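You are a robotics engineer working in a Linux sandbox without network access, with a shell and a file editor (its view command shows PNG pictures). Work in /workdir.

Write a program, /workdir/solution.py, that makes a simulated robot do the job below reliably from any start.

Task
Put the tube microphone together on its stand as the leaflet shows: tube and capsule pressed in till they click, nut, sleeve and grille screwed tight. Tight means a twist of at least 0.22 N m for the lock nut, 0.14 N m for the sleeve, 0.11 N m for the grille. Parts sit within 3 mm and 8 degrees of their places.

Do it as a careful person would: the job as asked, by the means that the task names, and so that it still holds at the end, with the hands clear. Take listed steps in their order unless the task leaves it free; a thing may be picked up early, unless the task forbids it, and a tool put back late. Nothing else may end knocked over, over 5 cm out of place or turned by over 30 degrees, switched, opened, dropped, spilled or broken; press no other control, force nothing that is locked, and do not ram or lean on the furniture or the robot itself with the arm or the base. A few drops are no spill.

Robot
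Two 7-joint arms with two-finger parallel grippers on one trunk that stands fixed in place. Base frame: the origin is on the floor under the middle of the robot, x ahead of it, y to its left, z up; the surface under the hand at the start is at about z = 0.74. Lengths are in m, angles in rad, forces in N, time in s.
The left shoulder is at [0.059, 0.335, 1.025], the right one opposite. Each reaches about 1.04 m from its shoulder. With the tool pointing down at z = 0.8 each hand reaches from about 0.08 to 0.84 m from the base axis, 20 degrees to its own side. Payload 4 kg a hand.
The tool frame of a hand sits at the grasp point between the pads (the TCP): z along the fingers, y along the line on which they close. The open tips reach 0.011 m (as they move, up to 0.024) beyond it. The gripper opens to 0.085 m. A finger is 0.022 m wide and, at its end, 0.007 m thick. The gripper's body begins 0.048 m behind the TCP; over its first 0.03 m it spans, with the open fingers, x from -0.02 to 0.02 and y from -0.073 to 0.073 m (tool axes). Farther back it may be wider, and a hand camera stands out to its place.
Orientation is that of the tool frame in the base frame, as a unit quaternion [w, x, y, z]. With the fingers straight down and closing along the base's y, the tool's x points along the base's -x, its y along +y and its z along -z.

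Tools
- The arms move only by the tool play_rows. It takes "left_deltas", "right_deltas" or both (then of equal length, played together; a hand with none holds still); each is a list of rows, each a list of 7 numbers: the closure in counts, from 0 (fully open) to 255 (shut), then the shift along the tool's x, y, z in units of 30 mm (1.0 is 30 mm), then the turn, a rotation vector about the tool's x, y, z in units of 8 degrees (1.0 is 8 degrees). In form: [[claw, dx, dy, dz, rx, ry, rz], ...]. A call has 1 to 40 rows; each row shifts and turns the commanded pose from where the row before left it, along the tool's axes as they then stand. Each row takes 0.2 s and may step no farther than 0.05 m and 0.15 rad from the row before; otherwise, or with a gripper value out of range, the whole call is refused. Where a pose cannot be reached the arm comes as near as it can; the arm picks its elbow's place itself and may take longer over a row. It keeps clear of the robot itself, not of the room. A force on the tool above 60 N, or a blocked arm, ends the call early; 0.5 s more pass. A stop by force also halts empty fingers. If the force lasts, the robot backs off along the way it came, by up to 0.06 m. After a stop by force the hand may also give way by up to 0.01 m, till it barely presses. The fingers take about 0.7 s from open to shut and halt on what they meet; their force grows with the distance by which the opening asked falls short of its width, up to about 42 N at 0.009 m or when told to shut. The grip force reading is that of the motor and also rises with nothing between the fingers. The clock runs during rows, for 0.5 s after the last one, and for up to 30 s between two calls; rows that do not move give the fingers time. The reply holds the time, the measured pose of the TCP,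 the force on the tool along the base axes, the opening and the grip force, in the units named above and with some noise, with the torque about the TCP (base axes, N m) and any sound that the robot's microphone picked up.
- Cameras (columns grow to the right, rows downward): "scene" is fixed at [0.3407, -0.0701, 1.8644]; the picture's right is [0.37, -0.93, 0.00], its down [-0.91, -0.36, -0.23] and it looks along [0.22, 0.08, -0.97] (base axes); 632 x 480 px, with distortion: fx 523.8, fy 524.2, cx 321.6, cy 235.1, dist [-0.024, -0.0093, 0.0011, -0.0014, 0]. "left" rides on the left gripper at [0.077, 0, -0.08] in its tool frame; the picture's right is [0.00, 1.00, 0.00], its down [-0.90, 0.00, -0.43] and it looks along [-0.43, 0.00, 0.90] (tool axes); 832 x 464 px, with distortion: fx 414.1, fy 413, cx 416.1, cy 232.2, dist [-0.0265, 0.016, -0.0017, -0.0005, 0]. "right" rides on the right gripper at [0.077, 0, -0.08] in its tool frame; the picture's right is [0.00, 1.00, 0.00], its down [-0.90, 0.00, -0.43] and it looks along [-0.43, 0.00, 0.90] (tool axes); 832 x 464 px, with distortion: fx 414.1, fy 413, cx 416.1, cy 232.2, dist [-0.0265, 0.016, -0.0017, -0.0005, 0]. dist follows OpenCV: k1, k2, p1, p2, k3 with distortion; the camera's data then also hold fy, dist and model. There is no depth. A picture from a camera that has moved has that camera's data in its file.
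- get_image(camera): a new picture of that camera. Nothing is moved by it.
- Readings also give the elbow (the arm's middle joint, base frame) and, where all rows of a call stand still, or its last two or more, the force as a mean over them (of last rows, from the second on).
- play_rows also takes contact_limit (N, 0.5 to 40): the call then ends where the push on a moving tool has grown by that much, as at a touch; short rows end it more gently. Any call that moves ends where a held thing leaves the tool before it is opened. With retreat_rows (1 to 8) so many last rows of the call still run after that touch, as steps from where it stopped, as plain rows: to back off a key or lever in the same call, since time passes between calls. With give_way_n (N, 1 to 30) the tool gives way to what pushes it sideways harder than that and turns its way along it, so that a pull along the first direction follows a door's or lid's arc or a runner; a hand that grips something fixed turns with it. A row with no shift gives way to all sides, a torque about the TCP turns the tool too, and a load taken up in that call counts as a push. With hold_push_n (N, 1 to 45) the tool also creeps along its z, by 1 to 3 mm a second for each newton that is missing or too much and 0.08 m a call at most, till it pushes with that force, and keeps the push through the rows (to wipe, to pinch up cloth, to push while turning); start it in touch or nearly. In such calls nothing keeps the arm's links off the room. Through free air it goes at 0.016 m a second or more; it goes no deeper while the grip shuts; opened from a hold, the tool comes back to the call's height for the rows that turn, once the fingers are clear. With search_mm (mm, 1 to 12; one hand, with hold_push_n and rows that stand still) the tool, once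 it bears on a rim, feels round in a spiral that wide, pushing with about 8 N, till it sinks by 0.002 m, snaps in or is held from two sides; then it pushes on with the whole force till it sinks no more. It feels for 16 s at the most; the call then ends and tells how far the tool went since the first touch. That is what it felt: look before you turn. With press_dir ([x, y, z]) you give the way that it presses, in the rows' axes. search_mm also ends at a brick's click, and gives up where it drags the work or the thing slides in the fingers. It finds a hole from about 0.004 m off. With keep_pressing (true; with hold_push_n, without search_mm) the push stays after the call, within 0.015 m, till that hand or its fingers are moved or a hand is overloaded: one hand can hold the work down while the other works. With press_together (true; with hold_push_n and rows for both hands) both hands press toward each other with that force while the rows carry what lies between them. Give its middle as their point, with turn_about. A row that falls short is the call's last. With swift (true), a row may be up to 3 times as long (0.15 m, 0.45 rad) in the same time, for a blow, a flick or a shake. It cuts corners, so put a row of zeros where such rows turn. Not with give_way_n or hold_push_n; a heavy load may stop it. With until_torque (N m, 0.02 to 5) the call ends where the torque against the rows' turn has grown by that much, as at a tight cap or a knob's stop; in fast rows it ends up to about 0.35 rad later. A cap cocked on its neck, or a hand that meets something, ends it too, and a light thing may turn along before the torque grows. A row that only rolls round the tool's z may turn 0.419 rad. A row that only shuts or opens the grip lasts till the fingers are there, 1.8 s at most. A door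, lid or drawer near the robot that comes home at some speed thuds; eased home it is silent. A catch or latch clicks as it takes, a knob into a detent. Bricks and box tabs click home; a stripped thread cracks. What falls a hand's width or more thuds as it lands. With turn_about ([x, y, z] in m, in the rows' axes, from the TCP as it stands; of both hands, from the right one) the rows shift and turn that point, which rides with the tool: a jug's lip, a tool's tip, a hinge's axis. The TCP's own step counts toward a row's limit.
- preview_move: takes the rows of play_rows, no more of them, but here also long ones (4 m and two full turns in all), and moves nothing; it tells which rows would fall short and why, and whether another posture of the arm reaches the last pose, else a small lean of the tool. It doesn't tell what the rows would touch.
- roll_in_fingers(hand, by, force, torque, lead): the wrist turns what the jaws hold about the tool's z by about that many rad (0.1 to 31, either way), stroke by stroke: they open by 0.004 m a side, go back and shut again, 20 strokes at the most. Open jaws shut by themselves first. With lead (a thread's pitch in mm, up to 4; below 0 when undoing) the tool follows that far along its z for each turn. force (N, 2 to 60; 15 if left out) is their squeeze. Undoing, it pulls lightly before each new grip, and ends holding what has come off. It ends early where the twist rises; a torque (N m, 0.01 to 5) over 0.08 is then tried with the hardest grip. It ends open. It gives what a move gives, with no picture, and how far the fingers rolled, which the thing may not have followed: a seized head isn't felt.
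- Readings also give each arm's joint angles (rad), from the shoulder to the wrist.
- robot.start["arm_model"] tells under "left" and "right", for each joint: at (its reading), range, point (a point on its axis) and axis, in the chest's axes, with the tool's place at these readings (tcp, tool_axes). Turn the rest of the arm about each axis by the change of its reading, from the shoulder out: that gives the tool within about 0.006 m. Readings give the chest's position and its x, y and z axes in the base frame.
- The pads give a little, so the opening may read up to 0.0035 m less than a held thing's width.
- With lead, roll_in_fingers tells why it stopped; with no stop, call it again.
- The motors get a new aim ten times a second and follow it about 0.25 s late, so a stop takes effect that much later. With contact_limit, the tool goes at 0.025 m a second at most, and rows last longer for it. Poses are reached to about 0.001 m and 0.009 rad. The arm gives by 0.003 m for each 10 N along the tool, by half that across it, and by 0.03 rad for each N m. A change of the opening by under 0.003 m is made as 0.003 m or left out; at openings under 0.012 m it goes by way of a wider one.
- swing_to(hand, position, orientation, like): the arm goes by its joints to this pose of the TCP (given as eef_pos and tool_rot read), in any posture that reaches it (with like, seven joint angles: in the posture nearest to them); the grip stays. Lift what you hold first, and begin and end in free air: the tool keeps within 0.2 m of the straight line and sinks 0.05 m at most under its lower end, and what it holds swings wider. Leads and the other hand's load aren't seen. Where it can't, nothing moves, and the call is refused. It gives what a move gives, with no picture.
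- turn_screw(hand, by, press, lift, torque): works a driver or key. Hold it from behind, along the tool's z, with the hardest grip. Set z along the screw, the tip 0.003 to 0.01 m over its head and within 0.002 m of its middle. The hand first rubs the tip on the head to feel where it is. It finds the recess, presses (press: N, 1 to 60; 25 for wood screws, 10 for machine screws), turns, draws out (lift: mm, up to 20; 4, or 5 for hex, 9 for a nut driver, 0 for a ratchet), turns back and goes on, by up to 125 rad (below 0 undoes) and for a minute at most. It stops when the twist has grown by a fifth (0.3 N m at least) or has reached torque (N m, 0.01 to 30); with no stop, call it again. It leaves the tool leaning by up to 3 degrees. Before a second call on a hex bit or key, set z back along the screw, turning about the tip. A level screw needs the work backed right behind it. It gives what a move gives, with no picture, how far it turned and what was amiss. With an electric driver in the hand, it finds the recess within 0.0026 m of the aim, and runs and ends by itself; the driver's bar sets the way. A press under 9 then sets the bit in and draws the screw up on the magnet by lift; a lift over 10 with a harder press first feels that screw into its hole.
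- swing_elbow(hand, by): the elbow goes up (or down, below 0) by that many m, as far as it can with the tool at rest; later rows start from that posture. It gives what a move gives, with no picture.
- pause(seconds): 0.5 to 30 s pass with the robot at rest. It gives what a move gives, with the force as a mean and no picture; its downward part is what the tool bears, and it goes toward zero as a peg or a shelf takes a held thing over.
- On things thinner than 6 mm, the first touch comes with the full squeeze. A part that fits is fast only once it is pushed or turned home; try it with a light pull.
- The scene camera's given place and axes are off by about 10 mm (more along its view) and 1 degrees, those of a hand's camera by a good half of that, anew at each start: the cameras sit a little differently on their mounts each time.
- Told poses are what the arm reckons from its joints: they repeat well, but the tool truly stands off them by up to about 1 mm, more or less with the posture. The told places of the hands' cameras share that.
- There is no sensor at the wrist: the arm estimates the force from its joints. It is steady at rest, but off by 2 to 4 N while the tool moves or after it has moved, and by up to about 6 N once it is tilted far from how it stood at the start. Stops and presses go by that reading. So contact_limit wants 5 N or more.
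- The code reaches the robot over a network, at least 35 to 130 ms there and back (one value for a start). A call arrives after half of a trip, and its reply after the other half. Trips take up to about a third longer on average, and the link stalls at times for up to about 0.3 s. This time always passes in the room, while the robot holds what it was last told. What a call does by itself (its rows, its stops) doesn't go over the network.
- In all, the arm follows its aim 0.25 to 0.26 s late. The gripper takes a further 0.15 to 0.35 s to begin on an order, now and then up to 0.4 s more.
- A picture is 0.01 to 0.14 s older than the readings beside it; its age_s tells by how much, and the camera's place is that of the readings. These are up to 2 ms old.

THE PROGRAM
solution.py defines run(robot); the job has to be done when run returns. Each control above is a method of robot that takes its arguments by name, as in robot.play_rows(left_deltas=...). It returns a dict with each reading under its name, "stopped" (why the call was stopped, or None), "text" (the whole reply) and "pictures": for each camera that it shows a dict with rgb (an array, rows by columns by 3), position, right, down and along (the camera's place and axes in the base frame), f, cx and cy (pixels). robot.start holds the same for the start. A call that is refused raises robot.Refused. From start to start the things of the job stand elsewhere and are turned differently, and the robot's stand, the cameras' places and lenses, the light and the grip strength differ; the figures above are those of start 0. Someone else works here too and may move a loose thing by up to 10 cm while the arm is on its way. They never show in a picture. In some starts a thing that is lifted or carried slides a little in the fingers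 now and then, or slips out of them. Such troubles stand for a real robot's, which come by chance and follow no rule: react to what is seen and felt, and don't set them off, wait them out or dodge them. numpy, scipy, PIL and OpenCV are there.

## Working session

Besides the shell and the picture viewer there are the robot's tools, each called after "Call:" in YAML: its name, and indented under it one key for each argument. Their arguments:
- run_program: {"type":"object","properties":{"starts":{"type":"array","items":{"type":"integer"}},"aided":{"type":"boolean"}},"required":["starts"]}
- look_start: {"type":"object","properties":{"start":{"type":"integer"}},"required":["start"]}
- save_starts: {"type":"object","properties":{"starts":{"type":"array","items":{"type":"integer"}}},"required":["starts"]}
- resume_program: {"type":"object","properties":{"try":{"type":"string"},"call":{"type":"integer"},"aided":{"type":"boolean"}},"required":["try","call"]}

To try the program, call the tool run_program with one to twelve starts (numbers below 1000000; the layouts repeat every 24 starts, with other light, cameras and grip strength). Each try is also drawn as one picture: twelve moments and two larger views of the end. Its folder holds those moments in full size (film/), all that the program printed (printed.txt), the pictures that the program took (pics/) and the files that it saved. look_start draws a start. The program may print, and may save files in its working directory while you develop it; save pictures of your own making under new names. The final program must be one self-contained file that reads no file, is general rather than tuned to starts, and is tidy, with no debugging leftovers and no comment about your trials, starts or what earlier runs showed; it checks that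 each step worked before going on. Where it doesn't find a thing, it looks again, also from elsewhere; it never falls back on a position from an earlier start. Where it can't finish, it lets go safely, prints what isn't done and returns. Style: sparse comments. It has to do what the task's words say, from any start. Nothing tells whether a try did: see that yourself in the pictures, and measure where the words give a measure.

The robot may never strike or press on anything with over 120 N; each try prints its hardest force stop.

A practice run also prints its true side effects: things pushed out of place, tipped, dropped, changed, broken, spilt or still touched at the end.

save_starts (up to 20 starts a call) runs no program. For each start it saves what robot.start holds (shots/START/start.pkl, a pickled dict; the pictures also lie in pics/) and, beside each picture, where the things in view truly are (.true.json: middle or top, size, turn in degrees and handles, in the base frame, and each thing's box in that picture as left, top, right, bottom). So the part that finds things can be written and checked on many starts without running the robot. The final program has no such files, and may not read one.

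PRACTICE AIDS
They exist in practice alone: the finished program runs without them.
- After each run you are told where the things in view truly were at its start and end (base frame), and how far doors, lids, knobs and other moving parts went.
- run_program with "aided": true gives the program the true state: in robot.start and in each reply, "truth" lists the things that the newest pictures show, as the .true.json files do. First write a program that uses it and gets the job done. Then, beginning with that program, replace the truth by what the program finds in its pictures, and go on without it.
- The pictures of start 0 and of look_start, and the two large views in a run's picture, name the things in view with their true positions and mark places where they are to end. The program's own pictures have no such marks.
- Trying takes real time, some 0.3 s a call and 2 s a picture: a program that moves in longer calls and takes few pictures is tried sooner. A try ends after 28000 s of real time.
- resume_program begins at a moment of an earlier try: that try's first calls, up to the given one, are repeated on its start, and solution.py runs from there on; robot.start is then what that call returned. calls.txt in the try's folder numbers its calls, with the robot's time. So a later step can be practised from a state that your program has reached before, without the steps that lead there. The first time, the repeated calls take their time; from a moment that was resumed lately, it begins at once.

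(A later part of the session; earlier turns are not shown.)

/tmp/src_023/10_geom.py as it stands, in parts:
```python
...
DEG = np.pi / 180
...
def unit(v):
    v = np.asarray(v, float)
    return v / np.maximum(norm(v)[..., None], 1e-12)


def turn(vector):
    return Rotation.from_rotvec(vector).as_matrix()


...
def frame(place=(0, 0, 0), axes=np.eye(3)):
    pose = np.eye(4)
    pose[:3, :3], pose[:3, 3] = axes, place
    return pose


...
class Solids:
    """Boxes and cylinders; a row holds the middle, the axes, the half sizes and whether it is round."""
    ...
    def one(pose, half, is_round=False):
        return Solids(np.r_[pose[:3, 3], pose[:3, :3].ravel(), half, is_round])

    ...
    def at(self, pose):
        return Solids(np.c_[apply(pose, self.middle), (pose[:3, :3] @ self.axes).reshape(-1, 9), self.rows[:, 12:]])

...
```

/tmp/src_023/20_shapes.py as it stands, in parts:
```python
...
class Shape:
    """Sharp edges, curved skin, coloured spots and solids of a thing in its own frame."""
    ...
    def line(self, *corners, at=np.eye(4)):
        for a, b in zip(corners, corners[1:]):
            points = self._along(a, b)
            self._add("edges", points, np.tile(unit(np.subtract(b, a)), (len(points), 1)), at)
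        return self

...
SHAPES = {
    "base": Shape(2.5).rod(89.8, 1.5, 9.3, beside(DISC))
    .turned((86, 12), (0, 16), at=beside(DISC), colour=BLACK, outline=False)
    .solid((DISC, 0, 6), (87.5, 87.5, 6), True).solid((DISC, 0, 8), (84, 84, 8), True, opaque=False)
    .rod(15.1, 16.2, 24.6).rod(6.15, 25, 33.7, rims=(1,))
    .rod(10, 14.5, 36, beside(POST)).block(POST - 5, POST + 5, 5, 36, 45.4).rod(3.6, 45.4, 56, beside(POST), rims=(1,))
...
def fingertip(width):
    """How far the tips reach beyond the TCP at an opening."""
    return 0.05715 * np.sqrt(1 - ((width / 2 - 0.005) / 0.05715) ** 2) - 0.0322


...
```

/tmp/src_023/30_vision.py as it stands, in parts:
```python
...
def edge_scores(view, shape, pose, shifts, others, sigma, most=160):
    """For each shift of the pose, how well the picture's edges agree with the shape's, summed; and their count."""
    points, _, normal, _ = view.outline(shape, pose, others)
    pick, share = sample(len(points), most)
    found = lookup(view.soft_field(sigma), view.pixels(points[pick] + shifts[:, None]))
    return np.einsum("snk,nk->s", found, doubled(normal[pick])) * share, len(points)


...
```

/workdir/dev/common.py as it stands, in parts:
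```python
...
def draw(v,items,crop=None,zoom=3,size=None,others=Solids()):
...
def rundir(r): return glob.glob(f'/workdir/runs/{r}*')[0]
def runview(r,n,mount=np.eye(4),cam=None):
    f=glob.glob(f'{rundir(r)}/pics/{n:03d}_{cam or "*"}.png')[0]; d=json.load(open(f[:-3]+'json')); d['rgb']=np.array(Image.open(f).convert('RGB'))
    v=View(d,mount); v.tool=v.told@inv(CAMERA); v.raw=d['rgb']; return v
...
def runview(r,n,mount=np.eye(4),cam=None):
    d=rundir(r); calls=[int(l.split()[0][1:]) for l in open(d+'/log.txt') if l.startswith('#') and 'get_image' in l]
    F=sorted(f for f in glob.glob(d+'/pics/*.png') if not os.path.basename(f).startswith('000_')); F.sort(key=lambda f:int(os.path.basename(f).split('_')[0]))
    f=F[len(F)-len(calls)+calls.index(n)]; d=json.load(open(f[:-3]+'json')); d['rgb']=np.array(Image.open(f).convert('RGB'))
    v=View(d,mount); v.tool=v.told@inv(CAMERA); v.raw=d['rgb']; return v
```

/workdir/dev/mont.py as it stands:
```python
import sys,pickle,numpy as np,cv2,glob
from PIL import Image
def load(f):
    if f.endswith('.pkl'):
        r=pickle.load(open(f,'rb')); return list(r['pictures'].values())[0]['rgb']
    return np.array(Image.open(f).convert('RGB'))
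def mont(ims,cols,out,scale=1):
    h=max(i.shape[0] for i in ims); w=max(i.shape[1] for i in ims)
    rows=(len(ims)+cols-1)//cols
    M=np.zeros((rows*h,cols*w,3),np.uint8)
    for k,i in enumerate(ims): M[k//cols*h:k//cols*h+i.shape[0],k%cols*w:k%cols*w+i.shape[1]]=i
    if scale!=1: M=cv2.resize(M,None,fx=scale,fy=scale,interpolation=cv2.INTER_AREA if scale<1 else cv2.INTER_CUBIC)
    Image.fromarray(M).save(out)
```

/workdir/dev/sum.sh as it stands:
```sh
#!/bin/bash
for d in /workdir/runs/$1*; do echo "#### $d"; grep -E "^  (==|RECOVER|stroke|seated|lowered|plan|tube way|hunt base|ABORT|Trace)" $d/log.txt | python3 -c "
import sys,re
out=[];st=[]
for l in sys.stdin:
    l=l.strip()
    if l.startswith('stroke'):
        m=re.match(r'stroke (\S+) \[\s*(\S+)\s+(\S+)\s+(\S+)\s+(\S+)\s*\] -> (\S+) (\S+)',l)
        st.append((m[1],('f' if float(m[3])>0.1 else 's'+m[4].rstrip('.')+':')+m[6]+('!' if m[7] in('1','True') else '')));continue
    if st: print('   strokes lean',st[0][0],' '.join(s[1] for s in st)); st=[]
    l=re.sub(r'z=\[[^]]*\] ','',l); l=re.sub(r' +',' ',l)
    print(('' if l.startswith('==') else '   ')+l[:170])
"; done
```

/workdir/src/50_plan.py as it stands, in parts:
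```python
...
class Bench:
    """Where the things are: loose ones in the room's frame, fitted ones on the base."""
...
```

```bash
cd /workdir && dev/sum.sh 025
```

```text
#### /workdir/runs/025_start30
== ring real 131s
   plan ring 0.8 left (-10, 0) direct open 52 0s
   plan ring 0.2 left (-10, 0) direct open 52 0s
   lowered ring 0.6
   seated ring [-0.1 0.2 0.5] hx=0.0 sup 0.41 col 0.96 1 False
== mount real 157s
   plan mount 0.8 left (10, 0) direct open 77 0s
   plan mount 0.1 left (10, 0) direct open 77 0s
   RECOVER it is not where it was
== mount real 174s
   plan mount 0.7 left (10, 0) direct open 77 0s
   plan mount 0.0 left (10, 0) direct open 77 0s
   lowered mount 0.7
   seated mount [-0.1 0.5 0.4] hx=0.1 sup 0.28 col 0.95 1 False
== nut real 238s
   plan nut 0.9 left (-20, 0) direct open 52 1s
   plan nut 0.4 left (-20, 0) direct open 52 1s
   lowered nut 8.2
   seated nut [-0.4 0.6 7.9] hx=-0.0 sup 0.40 col 0.54 1 False
   strokes lean 25 f1.75 f1.75 f1.75 f1.75 f1.75 f1.75 f1.75 f1.75 f1.75 f1.75 f1.75 f1.75 f1.75 f1.75 f1.75 f1.75 f1.75 f1.75 f1.75 f1.75 f1.75 f0.45 s5:0.71! s5:0.07! s5:0.3
   seated nut [ 0.3 -0.2 -3.7] hx=-0.0 sup 0.74 col 0.95 1 False
== body real 496s
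   plan body 1.1 left (20, 0) direct open 70 1s
   plan body 0.6 left (20, 0) direct open 70 1s
   lowered body 19.9
   lowered body 16.0
   lowered body 15.9
   lowered body 15.8
   lowered body 15.9
   lowered body 15.8
   lowered body 15.8
   lowered body -4.1
   seated body [-0.2 0.5 -4. ] hx=-0.0 sup 0.24 col 0.79 1 False
== tube real 566s
   tube way kept
   plan tube 0.6 left (75, 0) direct open 45 0s
   plan tube -0.0 left (75, 0) direct open 45 0s
   lowered tube 0.3
   seated tube [-0.2 0.2 -1.2] hx=0.0 sup 0.81 col 0.91 1 False
== sleeve real 613s
   plan sleeve 0.6 left (75, 0) direct open 70 0s
   plan sleeve 0.0 left (75, 0) direct open 70 0s
   lowered sleeve 3.7
   seated sleeve [0.1 0.1 3.4] hx=-0.1 sup 0.56 col 0.83 1 False
   strokes lean 16 f1.92 f1.92 f1.92 f1.92 f1.92 f1.92 f1.92 f1.92 f1.92 f0.97 s18:0.57! s18:0.03! s18:0.3
   seated sleeve [ 0.5 0.6 -0.6] hx=-0.0 sup 0.41 col 0.93 1 False
== capsule real 802s
   plan capsule 1.7 right (105, 0) SHIFT open 48 2s
   RECOVER it is not where it was
== capsule real 814s
   plan capsule 1.5 right (105, 0) SHIFT open 48 2s
   RECOVER it is not where it was
== capsule real 835s
   plan capsule 1.3 right (105, 0) SHIFT open 48 2s
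   plan capsule 0.7 right (105, 0) SHIFT open 48 2s
   lowered capsule -3.3
== capsule real 873s
   plan capsule 1.1 left (75, 0) direct open 48 0s
   plan capsule 0.3 left (75, 0) direct open 48 0s
   lowered capsule 0.0
   seated capsule [ 0.3 -0.4 0.1] hx=0.0 sup 0.42 col 0.94 1 False
   lowered None 1.6
   seated capsule [-0.6 -0.8 -0.1] hx=-0.0 sup 0.37 col 0.94 1 False
== grille real 944s
   plan grille 0.7 left (75, 0) direct open 70 0s
   plan grille -0.1 left (75, 0) direct open 70 0s
   lowered grille 3.7
   seated grille [ 0.3 -0.5 3.5] hx=0.1 sup 0.58 col 0.82 1 False
   strokes lean 25 f2.09 f2.09 f2.09 f2.09 f2.09 f2.09 f2.09 f2.09 f1.49 s17:0.66! s17:0.1! s17:0.3
   seated grille [-0.3 0.3 1.6] hx=-0.0 sup 0.21 col 0.89 1 False
== filter real 1120s
   plan filter 1.0 left (75, 0) direct open 36 2s
   plan filter -0.1 left (75, 0) direct open 36 0s
   lowered filter 12.0
   seated filter [0.8 0.3 0.4] hx=-0.1 sup 0.34 col 0.87 1 False
   RECOVER None
#### /workdir/runs/025_start31
== ring real 119s
   plan ring 1.0 left (-10, 0) direct open 52 1s
   plan ring 0.3 left (-10, 0) direct open 52 0s
   RECOVER it could not be lifted: stopped in row 2 (left hand): the held thing left the tool; the commanded pose is now the measured one
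== ring real 129s
   plan ring 0.9 left (10, 0) direct open 52 1s
   plan ring 0.3 left (10, 0) direct open 52 0s
   RECOVER it is not where it was
== ring real 144s
   plan ring 0.8 left (10, 0) direct open 52 0s
   plan ring 0.3 left (10, 0) direct open 52 0s
   lowered ring 0.0
   seated ring [-0.6 0.3 1. ] hx=-0.0 sup 0.34 col 0.94 1 False
== mount real 178s
   plan mount 0.4 left (0, 0) direct open 77 0s
   plan mount -0.1 left (0, 0) direct open 77 0s
   lowered mount 0.4
   seated mount [ 0.1 -0.1 0.3] hx=0.2 sup 0.27 col 0.96 1 False
== nut real 213s
   plan nut 0.6 left (0, 0) direct open 52 0s
   plan nut 0.1 left (0, 0) direct open 52 0s
   RECOVER it is not where it was
== nut real 220s
   plan nut 0.7 left (0, 0) direct open 52 0s
   plan nut 0.1 left (0, 0) direct open 52 0s
   lowered nut 8.0
   seated nut [0.6 0.2 9.1] hx=0.0 sup 0.36 col 0.95 1 False
   strokes lean 0 f4.89 f4.89 f4.89 f4.89 f4.89 f4.89 f4.89 f2.89 s5:0.35! s5:0.33! s5:0.3
   seated nut [-0.2 -0.1 1.5] hx=0.0 sup 0.17 col 0.94 1 False
== body real 414s
   plan body 1.2 left (10, 0) direct open 70 1s
   plan body 0.7 left (10, 0) direct open 70 0s
   lowered body 19.7
   lowered body 19.7
   lowered body 0.9
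   seated body [-0.8 -0.2 1.5] hx=0.1 sup 0.46 col 0.91 1 False
== tube real 462s
   tube way kept
   plan tube 2.2 right ('ends', -1) SHIFT open 71 1s
   plan tube 0.8 right ('ends', -1) SHIFT open 81 1s
   lowered tube -2.8
== tube real 497s
   tube way kept
   plan tube 0.7 right (75, 0) direct open 45 0s
   plan tube -0.0 right (75, 0) direct open 45 0s
   lowered tube 7.0
   lowered tube 5.5
   lowered tube 4.6
   lowered tube 4.3
   lowered tube 4.2
   lowered tube 4.3
   RECOVER it does not go onto its seat
   lowered tube -2.9
== tube real 657s
   tube way kept
   plan tube 0.7 right (60, 0) direct open 45 0s
   plan tube 0.2 right (60, 0) direct open 45 0s
   lowered tube 5.1
   seated tube [0.1 0.6 6.8] hx=0.0 sup 0.56 col 0.92 1 False
   seated tube [ 0.6 -0. 4.5] hx=-0.0 sup 0.41 col 0.91 2 False
   seated tube [-5.2 -0.1 12.4] hx=-0.0 sup 0.35 col 0.91 2 True
   RECOVER it is not on its seat
== tube real 714s
   RECOVER it is not where it was
== tube real 720s
   RECOVER the tube was not found
   ABORTED
#### /workdir/runs/025_start36
== ring real 123s
   plan ring 1.1 left (-20, 0) direct open 52 1s
   plan ring 0.3 left (-20, 0) direct open 52 0s
   lowered ring -0.5
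   seated ring [-0.1 -0.3 -0.2] hx=-0.0 sup 0.43 col 0.96 1 False
== mount real 152s
   plan mount 0.4 left (0, 0) direct open 77 0s
   plan mount -0.3 left (0, 0) direct open 77 0s
   lowered mount 15.1
   lowered mount 6.0
   lowered mount 5.9
   lowered mount 5.8
   seated mount [-0.4 -0.2 -2.6] hx=0.3 sup 0.07 col 0.89 NO 1 False
   seated mount [-0.2 -0. 2.3] hx=0.8 sup 0.07 col 0.86 NO 2 False
   seated mount [-2.5 -3.2 0.2] hx=-0.5 sup 0.14 col 0.90 2 True
   RECOVER it is not on its seat
== mount real 241s
   plan mount 0.5 left (0, 0) direct open 77 0s
   plan mount -0.2 left (0, 0) direct open 77 0s
   lowered mount 4.0
   lowered mount 3.9
   seated mount [ 0.3 0.2 -3. ] hx=-0.7 sup 0.06 col 0.92 NO 1 False
   seated mount [-0. -0.2 -3.8] hx=-0.7 sup 0.06 col 0.87 NO 2 False
   seated mount [5.9 4.6 0.5] hx=0.1 sup 0.13 col 0.88 2 True
   RECOVER it is not on its seat
== mount real 305s
   plan mount 0.6 left (0, 0) direct open 77 0s
   plan mount -0.2 left (0, 0) direct open 77 0s
   lowered mount 11.7
   lowered mount 10.7
   seated mount [-0.3 0.1 -1.9] hx=-0.1 sup 0.07 col 0.92 NO 1 False
   seated mount [-0.4 -0.1 -2.9] hx=0.5 sup 0.05 col 0.89 NO 2 False
   seated mount [-4.2 -0.4 0.2] hx=-0.0 sup 0.15 col 0.91 2 True
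   RECOVER it is not on its seat
== mount real 351s
   plan mount 0.5 left (0, 0) direct open 77 0s
   plan mount -0.3 left (0, 0) direct open 77 0s
   lowered mount -0.1
   seated mount [0.4 0.1 0.1] hx=-0.5 sup 0.19 col 0.91 1 False
== nut real 376s
   plan nut 0.9 left (10, 0) direct open 52 0s
   plan nut 0.4 left (10, 0) direct open 52 0s
   RECOVER the left arm was stopped: stopped (left hand): the held thing left the tool; the commanded pose is now the measured one
== nut real 390s
   RECOVER the nut was not found
== nut real 481s
   RECOVER the nut was not found
== nut real 569s
   plan nut 1.0 right (60, 0) direct open 52 0s
   plan nut 1.1 left (10, 0) direct open 52 1s
   RECOVER it is not where it was
   ABORTED
```

```bash
cd /workdir && grep -E "^  " runs/025_start36/log.txt | sed -E 's/ +/ /g' | cut -c1-170 | head -75; cat dev/ovs.py
```

```text
 calibrate [ -1.6 -1.3 -10.9] [-0.12 -0.04 0.65] [679.9 113.7 739.3] z=[ 0. -0. 1.] hx=-5.5 [0.54 0.56]
 calibrate [1.8 1.8 0.2] [ 0.59 0.5 -0.3 ] [679.8 111.7 740.3] z=[0. 0. 1.] hx=-5.6 [0.41 0.4 ]
 hunt holder [ 722.9 -182.7 739.8] z=[ 0. -0. 1.] hx=-8.9 sup 0.33 col 0.95
 hunt filter [ 724. -182.8 743.6] z=[-0.008 0.002 1. ] hx=-8.9 sup 0.48 col 0.76
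 hunt leaflet [836.2 83.9 740. ] z=[ 0. -0. 1.] hx=0.2 sup 0.51 col 0.89
 hunt sleeve [ 839.3 -228.7 762.9] z=[-0.17 0.985 0. ] hx=-81.2 sup 0.29 col 0.82
 hunt ring [714.4 -79.9 739.4] z=[0. 0. 1.] hx=-0.0 sup 0.41 col 0.84
 hunt mount [710.4 293.6 739.7] z=[-0. 0. 1.] hx=9.8 sup 0.40 col 0.89
 hunt body [825.6 406.2 740. ] z=[ 0. -0. 1.] hx=-0.0 sup 0.39 col 0.89
 hunt grille [501.1 -52. 763. ] z=[0.103 0.995 0. ] hx=-83.0 sup 0.35 col 0.96
 hunt capsule [ 640.9 -245.8 752.2] z=[-0.096 -0.995 -0. ] hx=-65.4 sup 0.22 col 0.75
 hunt tube [572.3 129.3 749.6] z=[-0.999 0.045 0. ] hx=-10.8 sup 0.32 col 0.91
 hunt nut [530.1 262.1 739.9] z=[0. 0. 1.] hx=0.0 sup 0.29 col 0.96
 calibrate [ 1.7 2.4 -0.5] [ 0.7 0.57 -0.24] [680.1 111.7 740. ] z=[0. 0. 1.] hx=-5.8 [0.49 0.41]
 calibrate [ -2.6 -1.6 -10.4] [-0.22 0.24 0.21] [681.3 113.8 739.9] z=[ 0. -0. 1.] hx=-5.2 [0.5 0.42]
 == ring real 123s
 plan ring 1.1 left (-20, 0) direct open 52 1s
 hunt ring [715.5 -78.9 740. ] z=[-0. 0. 1.] hx=0.0 sup 0.63 col 0.95
 spot ring [716. -79. 739.5] z=[-0. 0. 1.] hx=0.0 moved [1.6 0.9 0.1] 0.0 sup 0.61 col 0.95 [0.61]
 spot holder [ 725. -181.6 739.6] z=[ 0. -0. 1.] hx=-8.5 moved [ 2.1 1.2 -0.2] 0.4 sup 0.51 col 0.97 [0.51]
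 plan ring 0.3 left (-20, 0) direct open 52 0s
 spot ring [715.9 -78.7 739.6] z=[-0. 0. 1.] hx=0.0 moved [-0. 0.3 0.1] 0.0 sup 0.50 col 0.96 [0.5]
 held ring slid [-0.5 -0. -0.2] turned [ 0. -0. -0.] sup [0.29 0.06]
 base moved [0.1 0.3 0.2] 0.0 sup [0.51 0.54] 
 held ring slid [0. 0. 0.] turned [-0. -0. 0.] sup [0.3 0.05]
 base moved [ 0. -0.2 0.1] -0.0 sup [0.37 0.32] 
 held ring slid [-0. 0. 0.] turned [-0. 0. 0.] sup [0.24 0.04]
 base moved [-0.1 -0.1 0.2] -0.0 sup [0.36 0.37] 
 lowered ring -0.5
 seated ring [-0.1 -0.3 -0.2] z=[-0.003 -0.003 1. ] hx=-0.0 sup 0.43 col 0.96 1 False
 == mount real 152s
 plan mount 0.4 left (0, 0) direct open 77 0s
 hunt mount [711.2 294.3 740.1] z=[-0. -0. 1.] hx=10.2 sup 0.39 col 0.95
 spot mount [711.3 294.4 740. ] z=[-0. -0. 1.] hx=10.2 moved [0.9 0.8 0.3] 0.5 sup 0.39 col 0.95 [0.39]
 plan mount -0.3 left (0, 0) direct open 77 0s
 spot mount [711.7 293.9 740.5] z=[-0. -0. 1.] hx=10.2 moved [ 0.4 -0.5 0.5] 0.0 sup 0.31 col 0.94 [0.31]
 held mount slid [ 0.5 -0.1 -0.5] turned [ 0. -0.1 0.1] sup [0.31 0.29]
 base moved [ 0.2 0.6 -0.5] 0.04 sup [0.46 0.51] 
 held mount slid [-1. 0.1 0.5] turned [ 0. 0.1 -0.2] sup [0.18 0.1 ]
 base moved [-0.5 -0.2 0.4] 0.11 sup [0.28 0.22] 
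 held mount slid [-0. -0.1 0. ] turned [ 0. -0. -0.1] sup [0.16 0.09]
 base moved [-0. -0.3 0.1] -0.13 sup [0.32 0.5 ] 
 lowered mount 15.1
 held mount slid [1. 0.1 0. ] turned [-0. 0. 1.1] sup [0.09 0.09]
 lowered mount 6.0
 held mount slid [-0.8 -0.1 5.2] turned [ 0. -0. -1.6] sup [0.07 0.09]
 base moved [ 0.4 0.6 -0.5] -0.12 sup [0.48 0.53] 
 held mount slid [-4.7 0.3 -5.9] turned [-0. -0. 1.] sup [0.07 0.11]
 base moved [-0.1 -0.5 0.2] 0.04 sup [0.33 0.34] 
 held mount slid [ 0.1 -0.1 -0.1] turned [ 0. 0. -0.] sup [0.1 0.11]
 base moved [-0. -0.1 -0. ] -0.05 sup [0.37 0.52] 
 lowered mount 5.9
 held mount slid [-0. -0.1 0.1] turned [0. 0. 0.1] sup [0.08 0.07]
 lowered mount 5.8
 seated mount [-0.4 -0.2 -2.6] z=[ 0.001 -0.002 1. ] hx=0.3 sup 0.07 col 0.89 NO 1 False
 base moved [-0.3 0.1 -0.3] 0.01 sup [0.22 0.25] 
 seated mount [-0.2 -0. 2.3] z=[-0.001 0.004 1. ] hx=0.8 sup 0.07 col 0.86 NO 2 False
 seated mount [-2.5 -3.2 0.2] z=[0.004 0.008 1. ] hx=-0.5 sup 0.14 col 0.90 2 True
 RECOVER it is not on its seat
 == mount real 241s
 plan mount 0.5 left (0, 0) direct open 77 0s
 hunt mount False sup 0.00 col 0.00 NO
 spot mount [678.3 111.8 776.6] z=[0. 0.002 1. ] hx=-4.0 moved [0.1 0.8 0.6] 1.7 sup 0.25 col 0.93 [0.25]
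 plan mount -0.2 left (0, 0) direct open 77 0s
 spot mount [678.7 111.8 776.6] z=[-0.003 -0.001 1. ] hx=-7.6 moved [ 0.4 -0. 0. ] 3.5 sup 0.16 col 0.90 [0.16]
 held mount slid [-0.1 -0.1 -0.2] turned [-0. -0. 0.] sup [0.22 0.2 ]
 base moved [0.5 0.6 0.5] 0.17 sup [0.45 0.49] 
 held mount slid [-0.1 -0. 0.1] turned [ 0. -0. -0.1] sup [0.17 0.15]
 base moved [ 0.2 -0.3 -0.5] 0.05 sup [0.29 0.2 ] 
 held mount slid [-0.1 0.1 0.1] turned [-0. -0. -0.] sup [0.15 0.12]
 base moved [-0. -0.3 -0.2] 0.02 sup [0.27 0.28] 
 lowered mount 4.0
 held mount slid [0.5 0. 0.2] turned [0. 0.1 0.5] sup [0.04 0.05]
 lowered mount 3.9
 seated mount [ 0.3 0.2 -3. ] z=[0.001 0.001 1. ] hx=-0.7 sup 0.06 col 0.92 NO 1 False
import sys,glob,re,cv2,numpy as np
# ovs.py RUN regex [first call] [count] [cols] [size]
d=glob.glob(f'/workdir/runs/{sys.argv[1]}')[0]; a=sys.argv
lo=int(a[3]) if len(a)>3 else 0; n=int(a[4]) if len(a)>4 else 8; c=int(a[5]) if len(a)>5 else 4; sz=int(a[6]) if len(a)>6 else 320
F=[f for f in sorted(glob.glob(d+'/ov_*.jpg')) if re.search(a[2],f.split('/')[-1]) and int(f.split('/')[-1].split('_')[1])>=lo][:n]
I=[cv2.resize(cv2.imread(f),(sz,sz),interpolation=cv2.INTER_AREA) for f in F]; I+=[I[0]*0]*(-len(I)%c)
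cv2.imwrite('/workdir/pics/a.png',np.vstack([np.hstack(I[i:i+c]) for i in range(0,len(I),c)]))
```

```bash
cd /workdir && python3 dev/ovs.py 025_start36 "mount|base" 52 24 6 300; awk '/== mount/{n++} n==1' runs/025_start36/log.txt | grep -E "^#" | grep -v get_image | sed -E 's/press_dir=\[[^]]*\]//' | cut -c1-250 | head -40
```

```text
#56 play_rows 1 rows claw 24 sum [0. 0. 0. 0. 0. 0.] t=180.3 pos=[0.664, 0.0981, 0.8409] F=[0.4, 0.8, -1.2] T=[-0.11, 0.1, 0.0] w=0.0777 g=0.0
#57 swing_to left t=182.3 pos=[0.7109, 0.2929, 0.8526] F=[-0.2, 1.4, -0.2] T=[-0.4, -0.14, 0.1] w=0.0777 g=0.1
#59 play_rows 2 rows claw 24 sum [-0.03 -0.02  1.33  0.   -0.   -0.06] contact_limit=10 t=188.5 pos=[0.7113, 0.2934, 0.8133] F=[0.4, -1.6, 1.7] T=[-0.08, -0.05, 0.06] w=0.0777 g=0.0
#61 play_rows 4 rows claw 24 sum [ 0.01 -0.02  1.32 -0.   -0.    0.  ] contact_limit=8 t=190.9 pos=[0.7115, 0.2933, 0.7738] F=[-1.1, 0.7, 1.5] T=[-0.21, -0.19, 0.11] w=0.0777 g=0.0
#62 play_rows 1 rows claw 132 sum [0. 0. 0. 0. 0. 0.] t=192.3 pos=[0.7115, 0.2933, 0.7739] F=[-0.5, 0.5, 2.6] T=[-0.15, 0.0, 0.04] w=0.054 g=40.5
#63 play_rows 7 rows claw 132 sum [ 0.    0.02 -1.67  0.02 -0.   -0.01] contact_limit=30 t=194.8 pos=[0.7115, 0.2937, 0.8246] F=[0.4, -0.5, 0.0] T=[-0.02, 0.1, -0.03] w=0.054 g=40.8
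#64 swing_to left t=196.6 pos=[0.608, 0.165, 0.9505] F=[-0.6, 0.4, -1.1] T=[-0.08, 0.0, 0.05] w=0.054 g=40.3
#66 swing_to left t=198.6 pos=[0.682, 0.1138, 0.8687] F=[-0.8, 0.9, -0.5] T=[-0.29, -0.1, 0.01] w=0.0536 g=40.8
#68 play_rows 3 rows claw 132 sum [ 0.05  0.01  0.9  -0.   -0.01  0.01] contact_limit=10 t=200.6 pos=[0.6809, 0.1128, 0.8415] F=[-0.9, 1.2, 0.5] T=[-0.45, -0.02, 0.08] w=0.0536 g=40.9
#70 play_rows 1 rows claw 132 sum [ 0.01 -0.    0.3  -0.    0.    0.04] contact_limit=10 t=201.9 pos=[0.681, 0.1134, 0.8325] F=[0.1, 0.4, -1.1] T=[-0.19, 0.22, 0.13] w=0.0536 g=41.0
#71 play_rows 20 rows claw 132 sum [0.   0.   0.97 0.   0.   0.  ] contact_limit=6 t=204.2 pos=[0.6815, 0.1123, 0.8249] F=[-0.2, 0.7, 1.2] T=[-0.28, 0.16, 0.01] w=0.0536 g=40.6 | ["stopped in row 9 (left hand): the force on the tool changed by as muc
#73 play_rows 15 rows claw 132 sum [-0.    0.02  0.7  -0.01  0.01 -0.01] contact_limit=9 t=207.2 pos=[0.6801, 0.1123, 0.8159] F=[-1.7, 0.8, 0.9] T=[-0.1, -0.13, -0.04] w=0.0536 g=41.3 | ["stopped in row 11 (left hand): the force on the tool changed b
#74 play_rows 3 rows claw 132 sum [0. 0. 0. 0. 0. 0.] hold_push_n=9  search_mm=4 t=215.9 pos=[0.6718, 0.1133, 0.8142] F=[-3.8, -6.5, 8.6] T=[-0.32, -0.51, -0.26] w=0.0536 g=41.1 | ['the left tool went since the first touch: [-0.0087, 0.0016, -0.0018]
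#75 play_rows 3 rows claw 132 sum [-0.15 -0.29 -1.85 -0.13 -0.06  0.1 ] contact_limit=10 t=218.8 pos=[0.6816, 0.1206, 0.8632] F=[-1.3, 0.6, -1.5] T=[-0.28, -0.2, 0.02] w=0.0536 g=41.1
#76 play_rows 1 rows claw 132 sum [ 0.25 -0.14 -0.25  0.11  0.07  0.09] contact_limit=10 t=219.8 pos=[0.6815, 0.1118, 0.8704] F=[-0.5, -0.1, -0.1] T=[-0.18, 0.03, -0.01] w=0.0536 g=41.0
#77 swing_to left t=221.6 pos=[0.6074, 0.1646, 0.9498] F=[0.5, -0.9, -0.2] T=[-0.05, 0.26, 0.05] w=0.0536 g=40.7
#79 swing_to left t=223.7 pos=[0.6818, 0.1139, 0.8744] F=[-1.0, -1.2, -0.1] T=[0.02, -0.13, 0.06] w=0.0536 g=40.9
#81 play_rows 3 rows claw 132 sum [ 0.17 -0.01  1.12  0.    0.   -0.13] contact_limit=10 t=226.0 pos=[0.6782, 0.1096, 0.8402] F=[-0.3, 0.6, 0.3] T=[-0.27, 0.13, 0.22] w=0.0536 g=40.9
#82 play_rows 1 rows claw 132 sum [ 0.   -0.01 -0.01  0.    0.    0.  ] contact_limit=10 t=226.8 pos=[0.6793, 0.1086, 0.841] F=[-0.4, 0.0, -0.7] T=[-0.19, 0.07, 0.1] w=0.0536 g=40.5
#84 play_rows 1 rows claw 132 sum [ 0.    0.01  0.31 -0.   -0.    0.01] contact_limit=10 t=228.5 pos=[0.6787, 0.1091, 0.8319] F=[0.3, -0.5, 0.9] T=[-0.12, -0.03, 0.03] w=0.0536 g=41.2
#85 play_rows 20 rows claw 132 sum [0.   0.   0.97 0.   0.   0.  ] contact_limit=6 t=232.4 pos=[0.6791, 0.1085, 0.8147] F=[-1.6, -0.3, 2.4] T=[-0.12, -0.23, 0.05] w=0.0536 g=40.8 | ["stopped in row 17 (left hand): the force on the tool changed by as 
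#87 play_rows 8 rows claw 132 sum [-0.01  0.02  0.39 -0.03  0.   -0.01] contact_limit=9 t=234.3 pos=[0.679, 0.1089, 0.8147] F=[-0.4, -0.6, 2.1] T=[-0.23, -0.16, 0.05] w=0.0536 g=40.5 | ["stopped in row 6 (left hand): the force on the tool changed by 
#88 play_rows 3 rows claw 132 sum [0. 0. 0. 0. 0. 0.] hold_push_n=9  search_mm=4 t=251.5 pos=[0.675, 0.1081, 0.8101] F=[2.1, -1.1, 5.7] T=[-0.3, 0.15, -0.12] w=0.0529 g=40.2 | ['the left tool went since the first touch: [-0.0043, -0.0003, -0.0046]'] 
#89 play_rows 1 rows claw 54 sum [0. 0. 0. 0. 0. 0.] t=253.1 pos=[0.6749, 0.1082, 0.8101] F=[0.3, 0.9, -0.1] T=[-0.18, 0.17, -0.12] w=0.0677 g=0.0
#90 play_rows 3 rows claw 54 sum [-0.    0.01 -1.67  0.01  0.02 -0.  ] contact_limit=10 t=255.7 pos=[0.6725, 0.1105, 0.8547] F=[-1.6, 0.4, -1.0] T=[-0.19, -0.25, -0.02] w=0.0677 g=0.1
#91 play_rows 1 rows claw 54 sum [ 0.01 -0.12 -0.21  0.09  0.01  0.  ] contact_limit=10 t=256.5 pos=[0.6745, 0.1078, 0.8602] F=[-1.2, 0.0, -1.0] T=[-0.23, -0.16, 0.02] w=0.0677 g=0.0
#93 swing_to left t=258.9 pos=[0.6607, 0.0765, 0.8809] F=[-2.1, 0.1, -0.5] T=[-0.04, -0.24, -0.12] w=0.0677 g=0.0
#95 swing_to left t=266.4 pos=[0.6639, 0.1586, 0.8773] F=[-0.2, 0.4, 0.2] T=[-0.11, 0.05, -0.06] w=0.0677 g=0.0
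#97 play_rows 1 rows claw 52 sum [0. 0. 0. 0. 0. 0.] t=268.8 pos=[0.6639, 0.1585, 0.8771] F=[-0.1, 0.4, 0.2] T=[-0.13, 0.04, -0.06] w=0.0677 g=0.1
#98 play_rows 3 rows claw 52 sum [-0.   -0.01 -1.67 -0.02 -0.01 -0.01] contact_limit=15 t=271.4 pos=[0.6529, 0.1781, 0.9226] F=[0.2, -1.1, -0.9] T=[-0.15, 0.06, -0.05] w=0.0677 g=0.0
#99 pause seconds=0.5 t=272.4
```

View /workdir/pics/a.png

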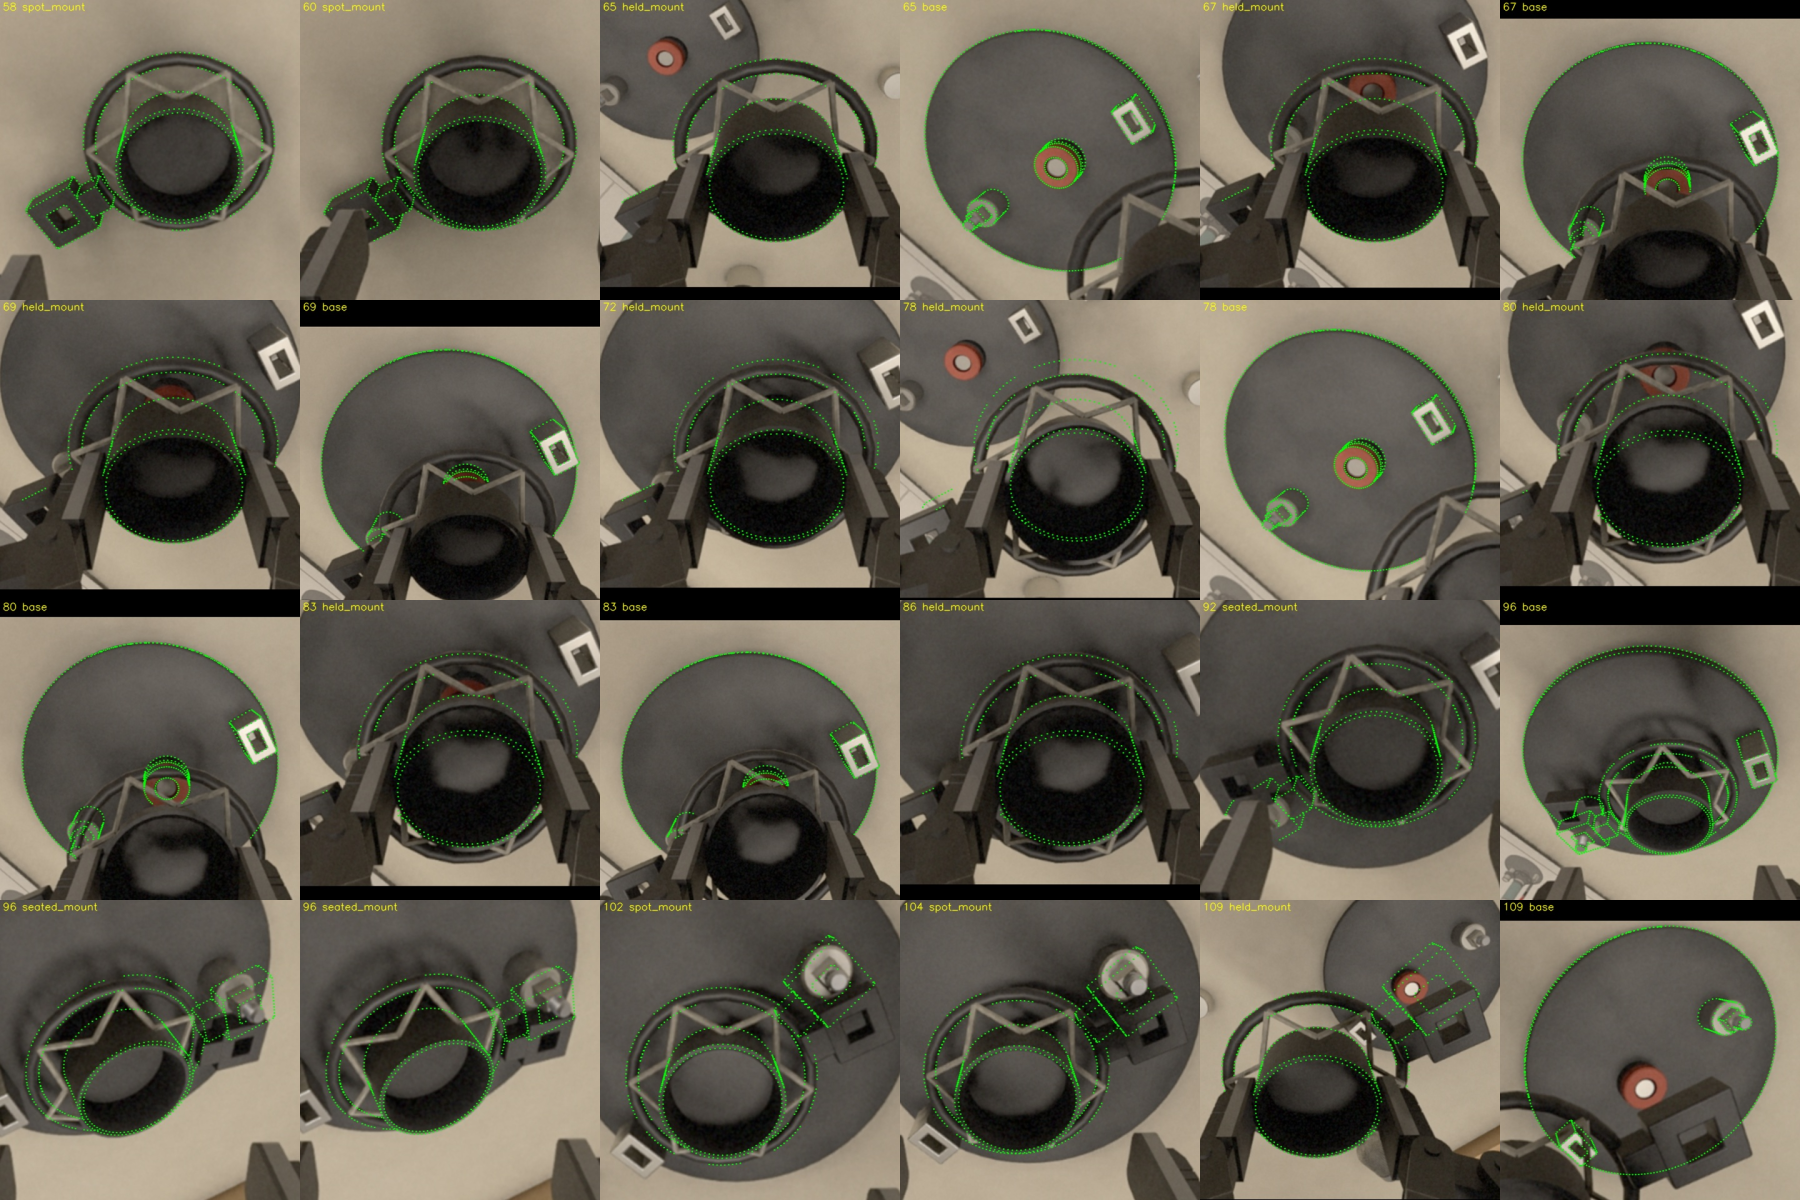

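```bash
cd /workdir/dev && cat > t18.py <<'EOF'
from common import *
def fingers(v,w):
    half,tip=w/2,fingertip(w)
    hand=Solids.one(frame((0,0,-0.063)),(0.02,half/2+0.052,0.015))
    for side in (1,-1):
        hand += Solids.one(frame((0, side * (half + 0.0035), tip - 0.0188)), (0.011, 0.0035, 0.0188))
        hand += Solids.one(frame((0, side * (half + 0.008), tip - 0.027)), (0.008, 0.007, 0.014))
        hand += Solids.one(frame((0, side * (half + 0.018), tip - 0.052)), (0.016, 0.019, 0.014))
    return hand.at(v.tool)
def load(r,tag):
    s=pickle.load(open(sorted(glob.glob(f'{rundir(r)}/state_*{tag}*.pkl'))[0],'rb')); b=Bench(); vars(b).update(s['bench']); return b,{h['side']:h for h in s['hands']}
def hview(r,n,H,w=None):
    side=[l.split()[2] for l in open(rundir(r)+'/log.txt') if l.startswith(f'#{n} ')][0]
    v=runview(r,n,H[side]['mount']); v.table=H[side]['table']
    if w is not None: v.blockers=fingers(v,w)
    return v
def save(ims,c,name='a'):
    ims=ims+[ims[0]*0]*(-len(ims)%c); cv2.imwrite(f'/workdir/pics/{name}.png',np.vstack([np.hstack(ims[k:k+c]) for k in range(0,len(ims),c)])[...,::-1])
if __name__=='__main__':
    b,H=load('025_start36','mount'); ims=[]
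    for n in (65,67,69,72):
        v=hview('025_start36',n,H,0.054)
        im=(255*(np.clip(v.raw,0,255)/255.)**0.5).astype(np.uint8)[130:464,170:620]
        ims.append(cv2.resize(im,None,fx=2,fy=2,interpolation=cv2.INTER_CUBIC))
    save(ims,2)
EOF
python3 t18.py
```

```text
(no output)
```

View /workdir/pics/a.png

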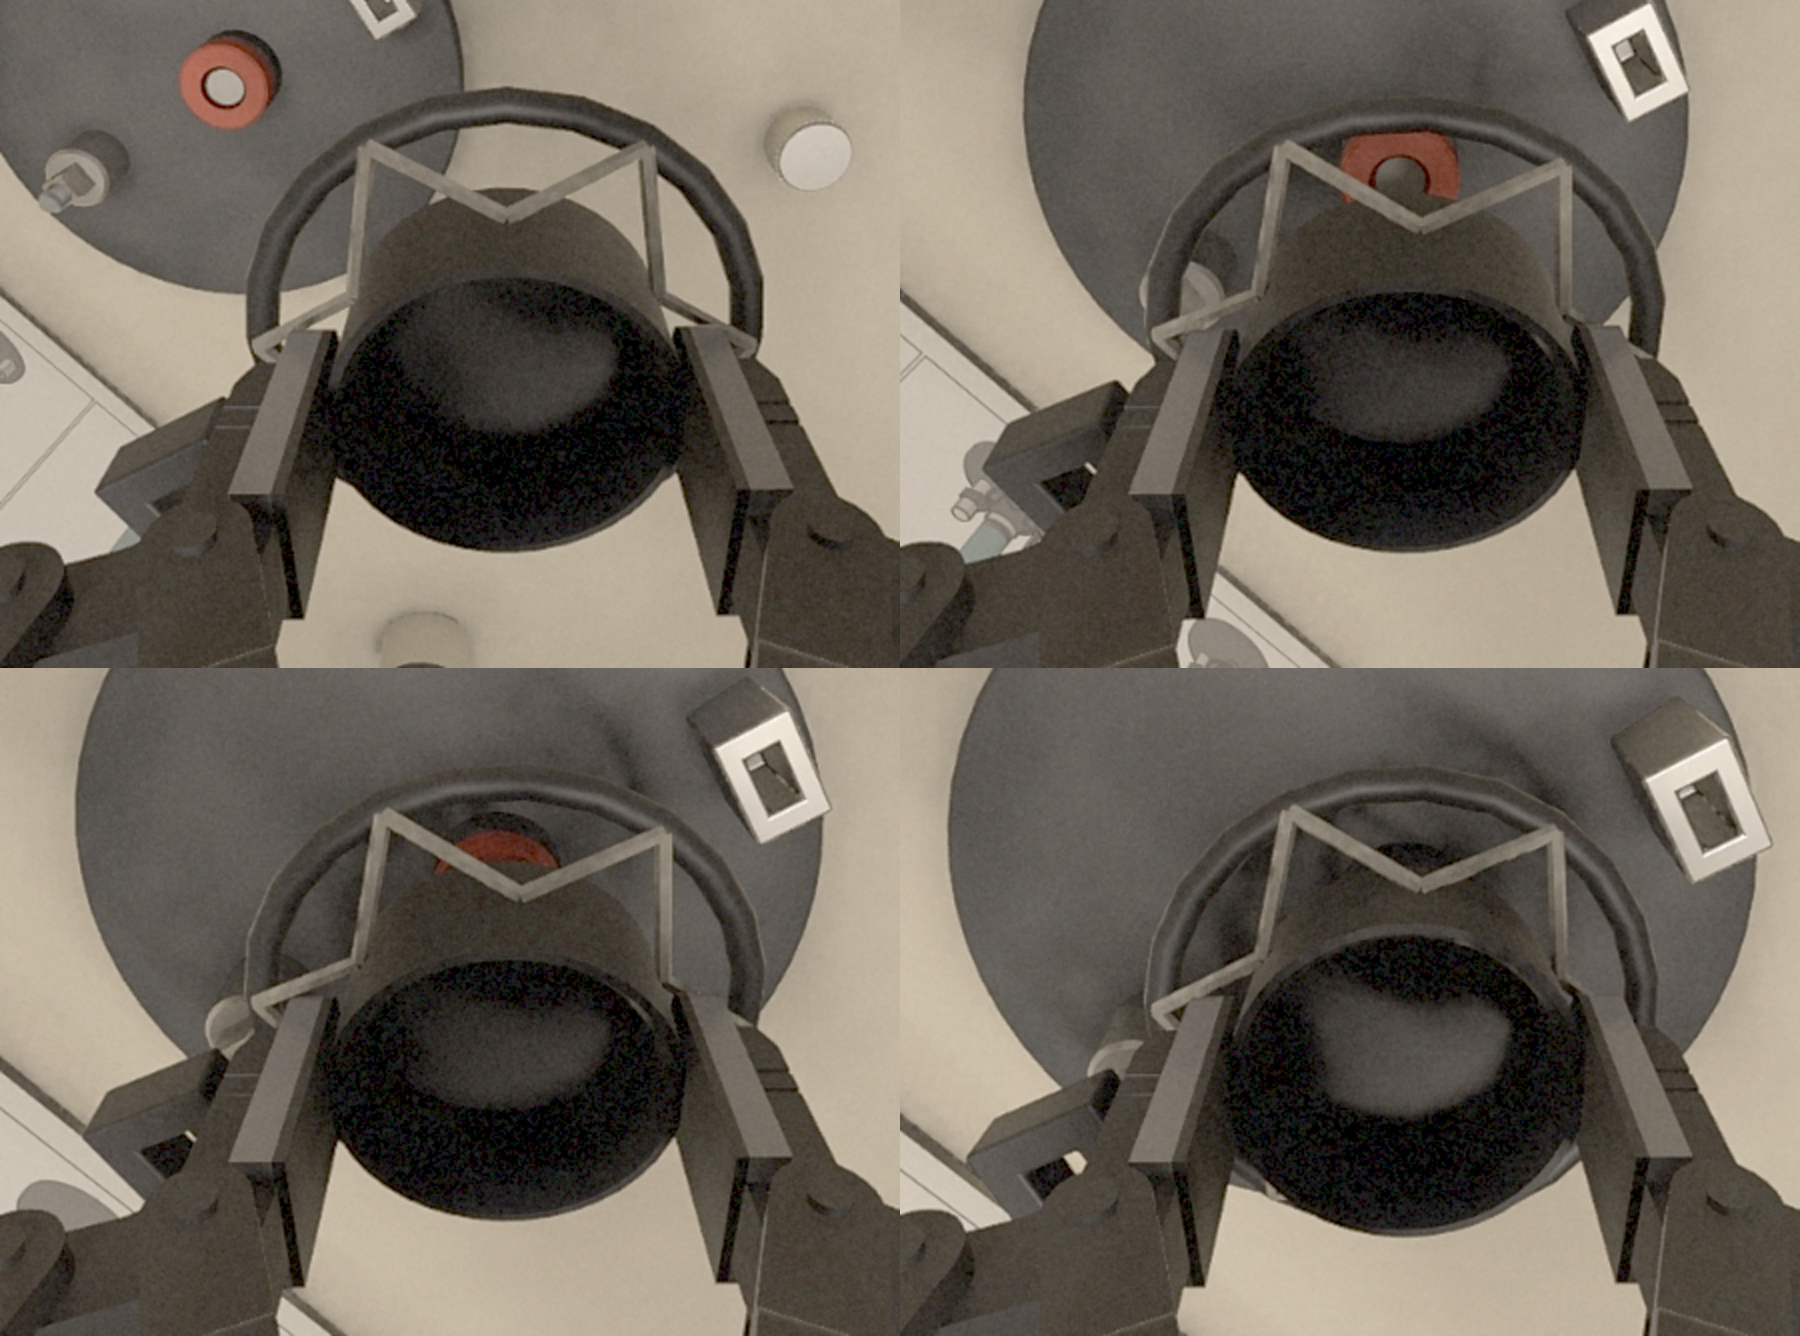

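```bash
cd /workdir/dev && grep -B1 -h "^  spot mount" ../runs/025_start3[01]/log.txt ../runs/023_start0/log.txt | grep -E "spot mount|get_image" | cut -c1-120 | head -30; grep -h -B2 "^  spot mount" ../runs/025_start3[01]/log.txt ../runs/023_start0/log.txt | grep get_image; cat > t19.py <<'EOF'
from t18 import *
from scipy.optimize import minimize
b,H=load('025_start36','mount')
V=[]
for n,p in ((58,P(0.7113,0.2944,0.740,10.2)),(60,P(0.7117,0.2939,0.7405,10.2))):
    v=hview('025_start36',n,H,0.077); V.append((v,p))
b0=b
def cords(x):
    ro,zo,ri,zi,ph,w=x; s=Shape(); s.solids=SHAPES['mount'].solids
    for k in range(6):
        for side in (1,-1):
            a=np.array([ro,0,zo])@turn(Z*(ph+60*k)*DEG).T; c=np.array([ri,0,zi])@turn(Z*(ph+60*k+30*side)*DEG).T
            n=unit(np.cross(c-a,Z))*w
            s.line(a+n,c+n).line(a-n,c-n)
    return s
def score(x,sig):
    s=cords(x); t=0
    for v,p in V:
        a,c=edge_scores(v,s,p,np.zeros((1,3)),Solids(),sig,2000); t+=a[0]/(c+10)
    return -t
best=min(((score([ro,zo,27,zi,ph,1.1],2),[ro,zo,27,zi,ph,1.1]) for ph in range(0,60,3) for ro in (42,) for zo in (5.5,) for zi in (6,10,14,18)),key=lambda r:r[0]); print(best)
x=best[1]
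for sig in (2,1,0):
    r=minimize(score,x,args=(sig,),method='Powell',options=dict(xtol=0.02,ftol=1e-3)); x=r.x; print(r.fun,x.round(2))
save([draw(v,[(cords(x),p)],size=800) for v,p in V],2)
EOF
python3 t19.py
```

```text
  spot mount [578.9 386.  740.7] z=[0. 0. 1.] hx=98.1 moved [-0.9 -0.4  0.1] 0.3 sup 0.44 col 0.92 [0.44]
  spot mount [578.8 386.4 740.4] z=[0. 0. 1.] hx=98.1 moved [-0.   0.3 -0.3] 0.0 sup 0.42 col 0.95 [0.42]
#61 get_image left
  spot mount [574.6 388.7 740.4] z=[0. 0. 1.] hx=94.3 moved [-4.2  2.3 -0. ] 3.8 sup 0.01 col 0.42 NO [0.01]
  spot mount [657.4 443.2 740. ] z=[-0. -0.  1.] hx=100.4 moved [0.  0.4 0.2] 0.3 sup 0.40 col 0.95 [0.4]
#74 get_image left
  spot mount [657.3 443.2 740.3] z=[-0. -0.  1.] hx=100.3 moved [-0.1 -0.   0.2] 0.1 sup 0.35 col 0.95 [0.35]
  spot mount [658.3 470.2 740.2] z=[0. 0. 1.] hx=-142.1 moved [-1.2 -0.7  0. ] 0.3 sup 0.45 col 0.94 [0.45]
#87 get_image left
  spot mount [658.1 470.1 740.1] z=[-0. -0.  1.] hx=-142.0 moved [-0.2 -0.1 -0.1] 0.1 sup 0.36 col 0.95 [0.36]
  spot mount [693.7 338.8 740.9] z=[-0. -0.  1.] hx=-28.4 moved [ 0.  -1.8 -0.1] 0.0 sup 0.41 col 0.87 [0.41]
#70 get_image left
  spot mount [693.6 338.8 740.9] z=[-0.  0.  1.] hx=-28.3 moved [-0.1  0.   0.1] 0.1 sup 0.36 col 0.94 [0.36]
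#58 get_image left
#61 get_image left
#71 get_image left
#74 get_image left
#84 get_image left
#87 get_image left
#67 get_image left
#70 get_image left
(np.float64(-1.3405157804834427), [42, 5.5, 27, 10, 30, 1.1])
-1.6434183174712442 [41.07  6.33 27.48 12.41 30.01  0.01]
-1.5032802339620246 [40.67  6.81 26.87 12.58 30.07 -0.  ]
-1.5494537493599267 [40.67  6.81 26.86 12.6  30.07 -0.  ]
```

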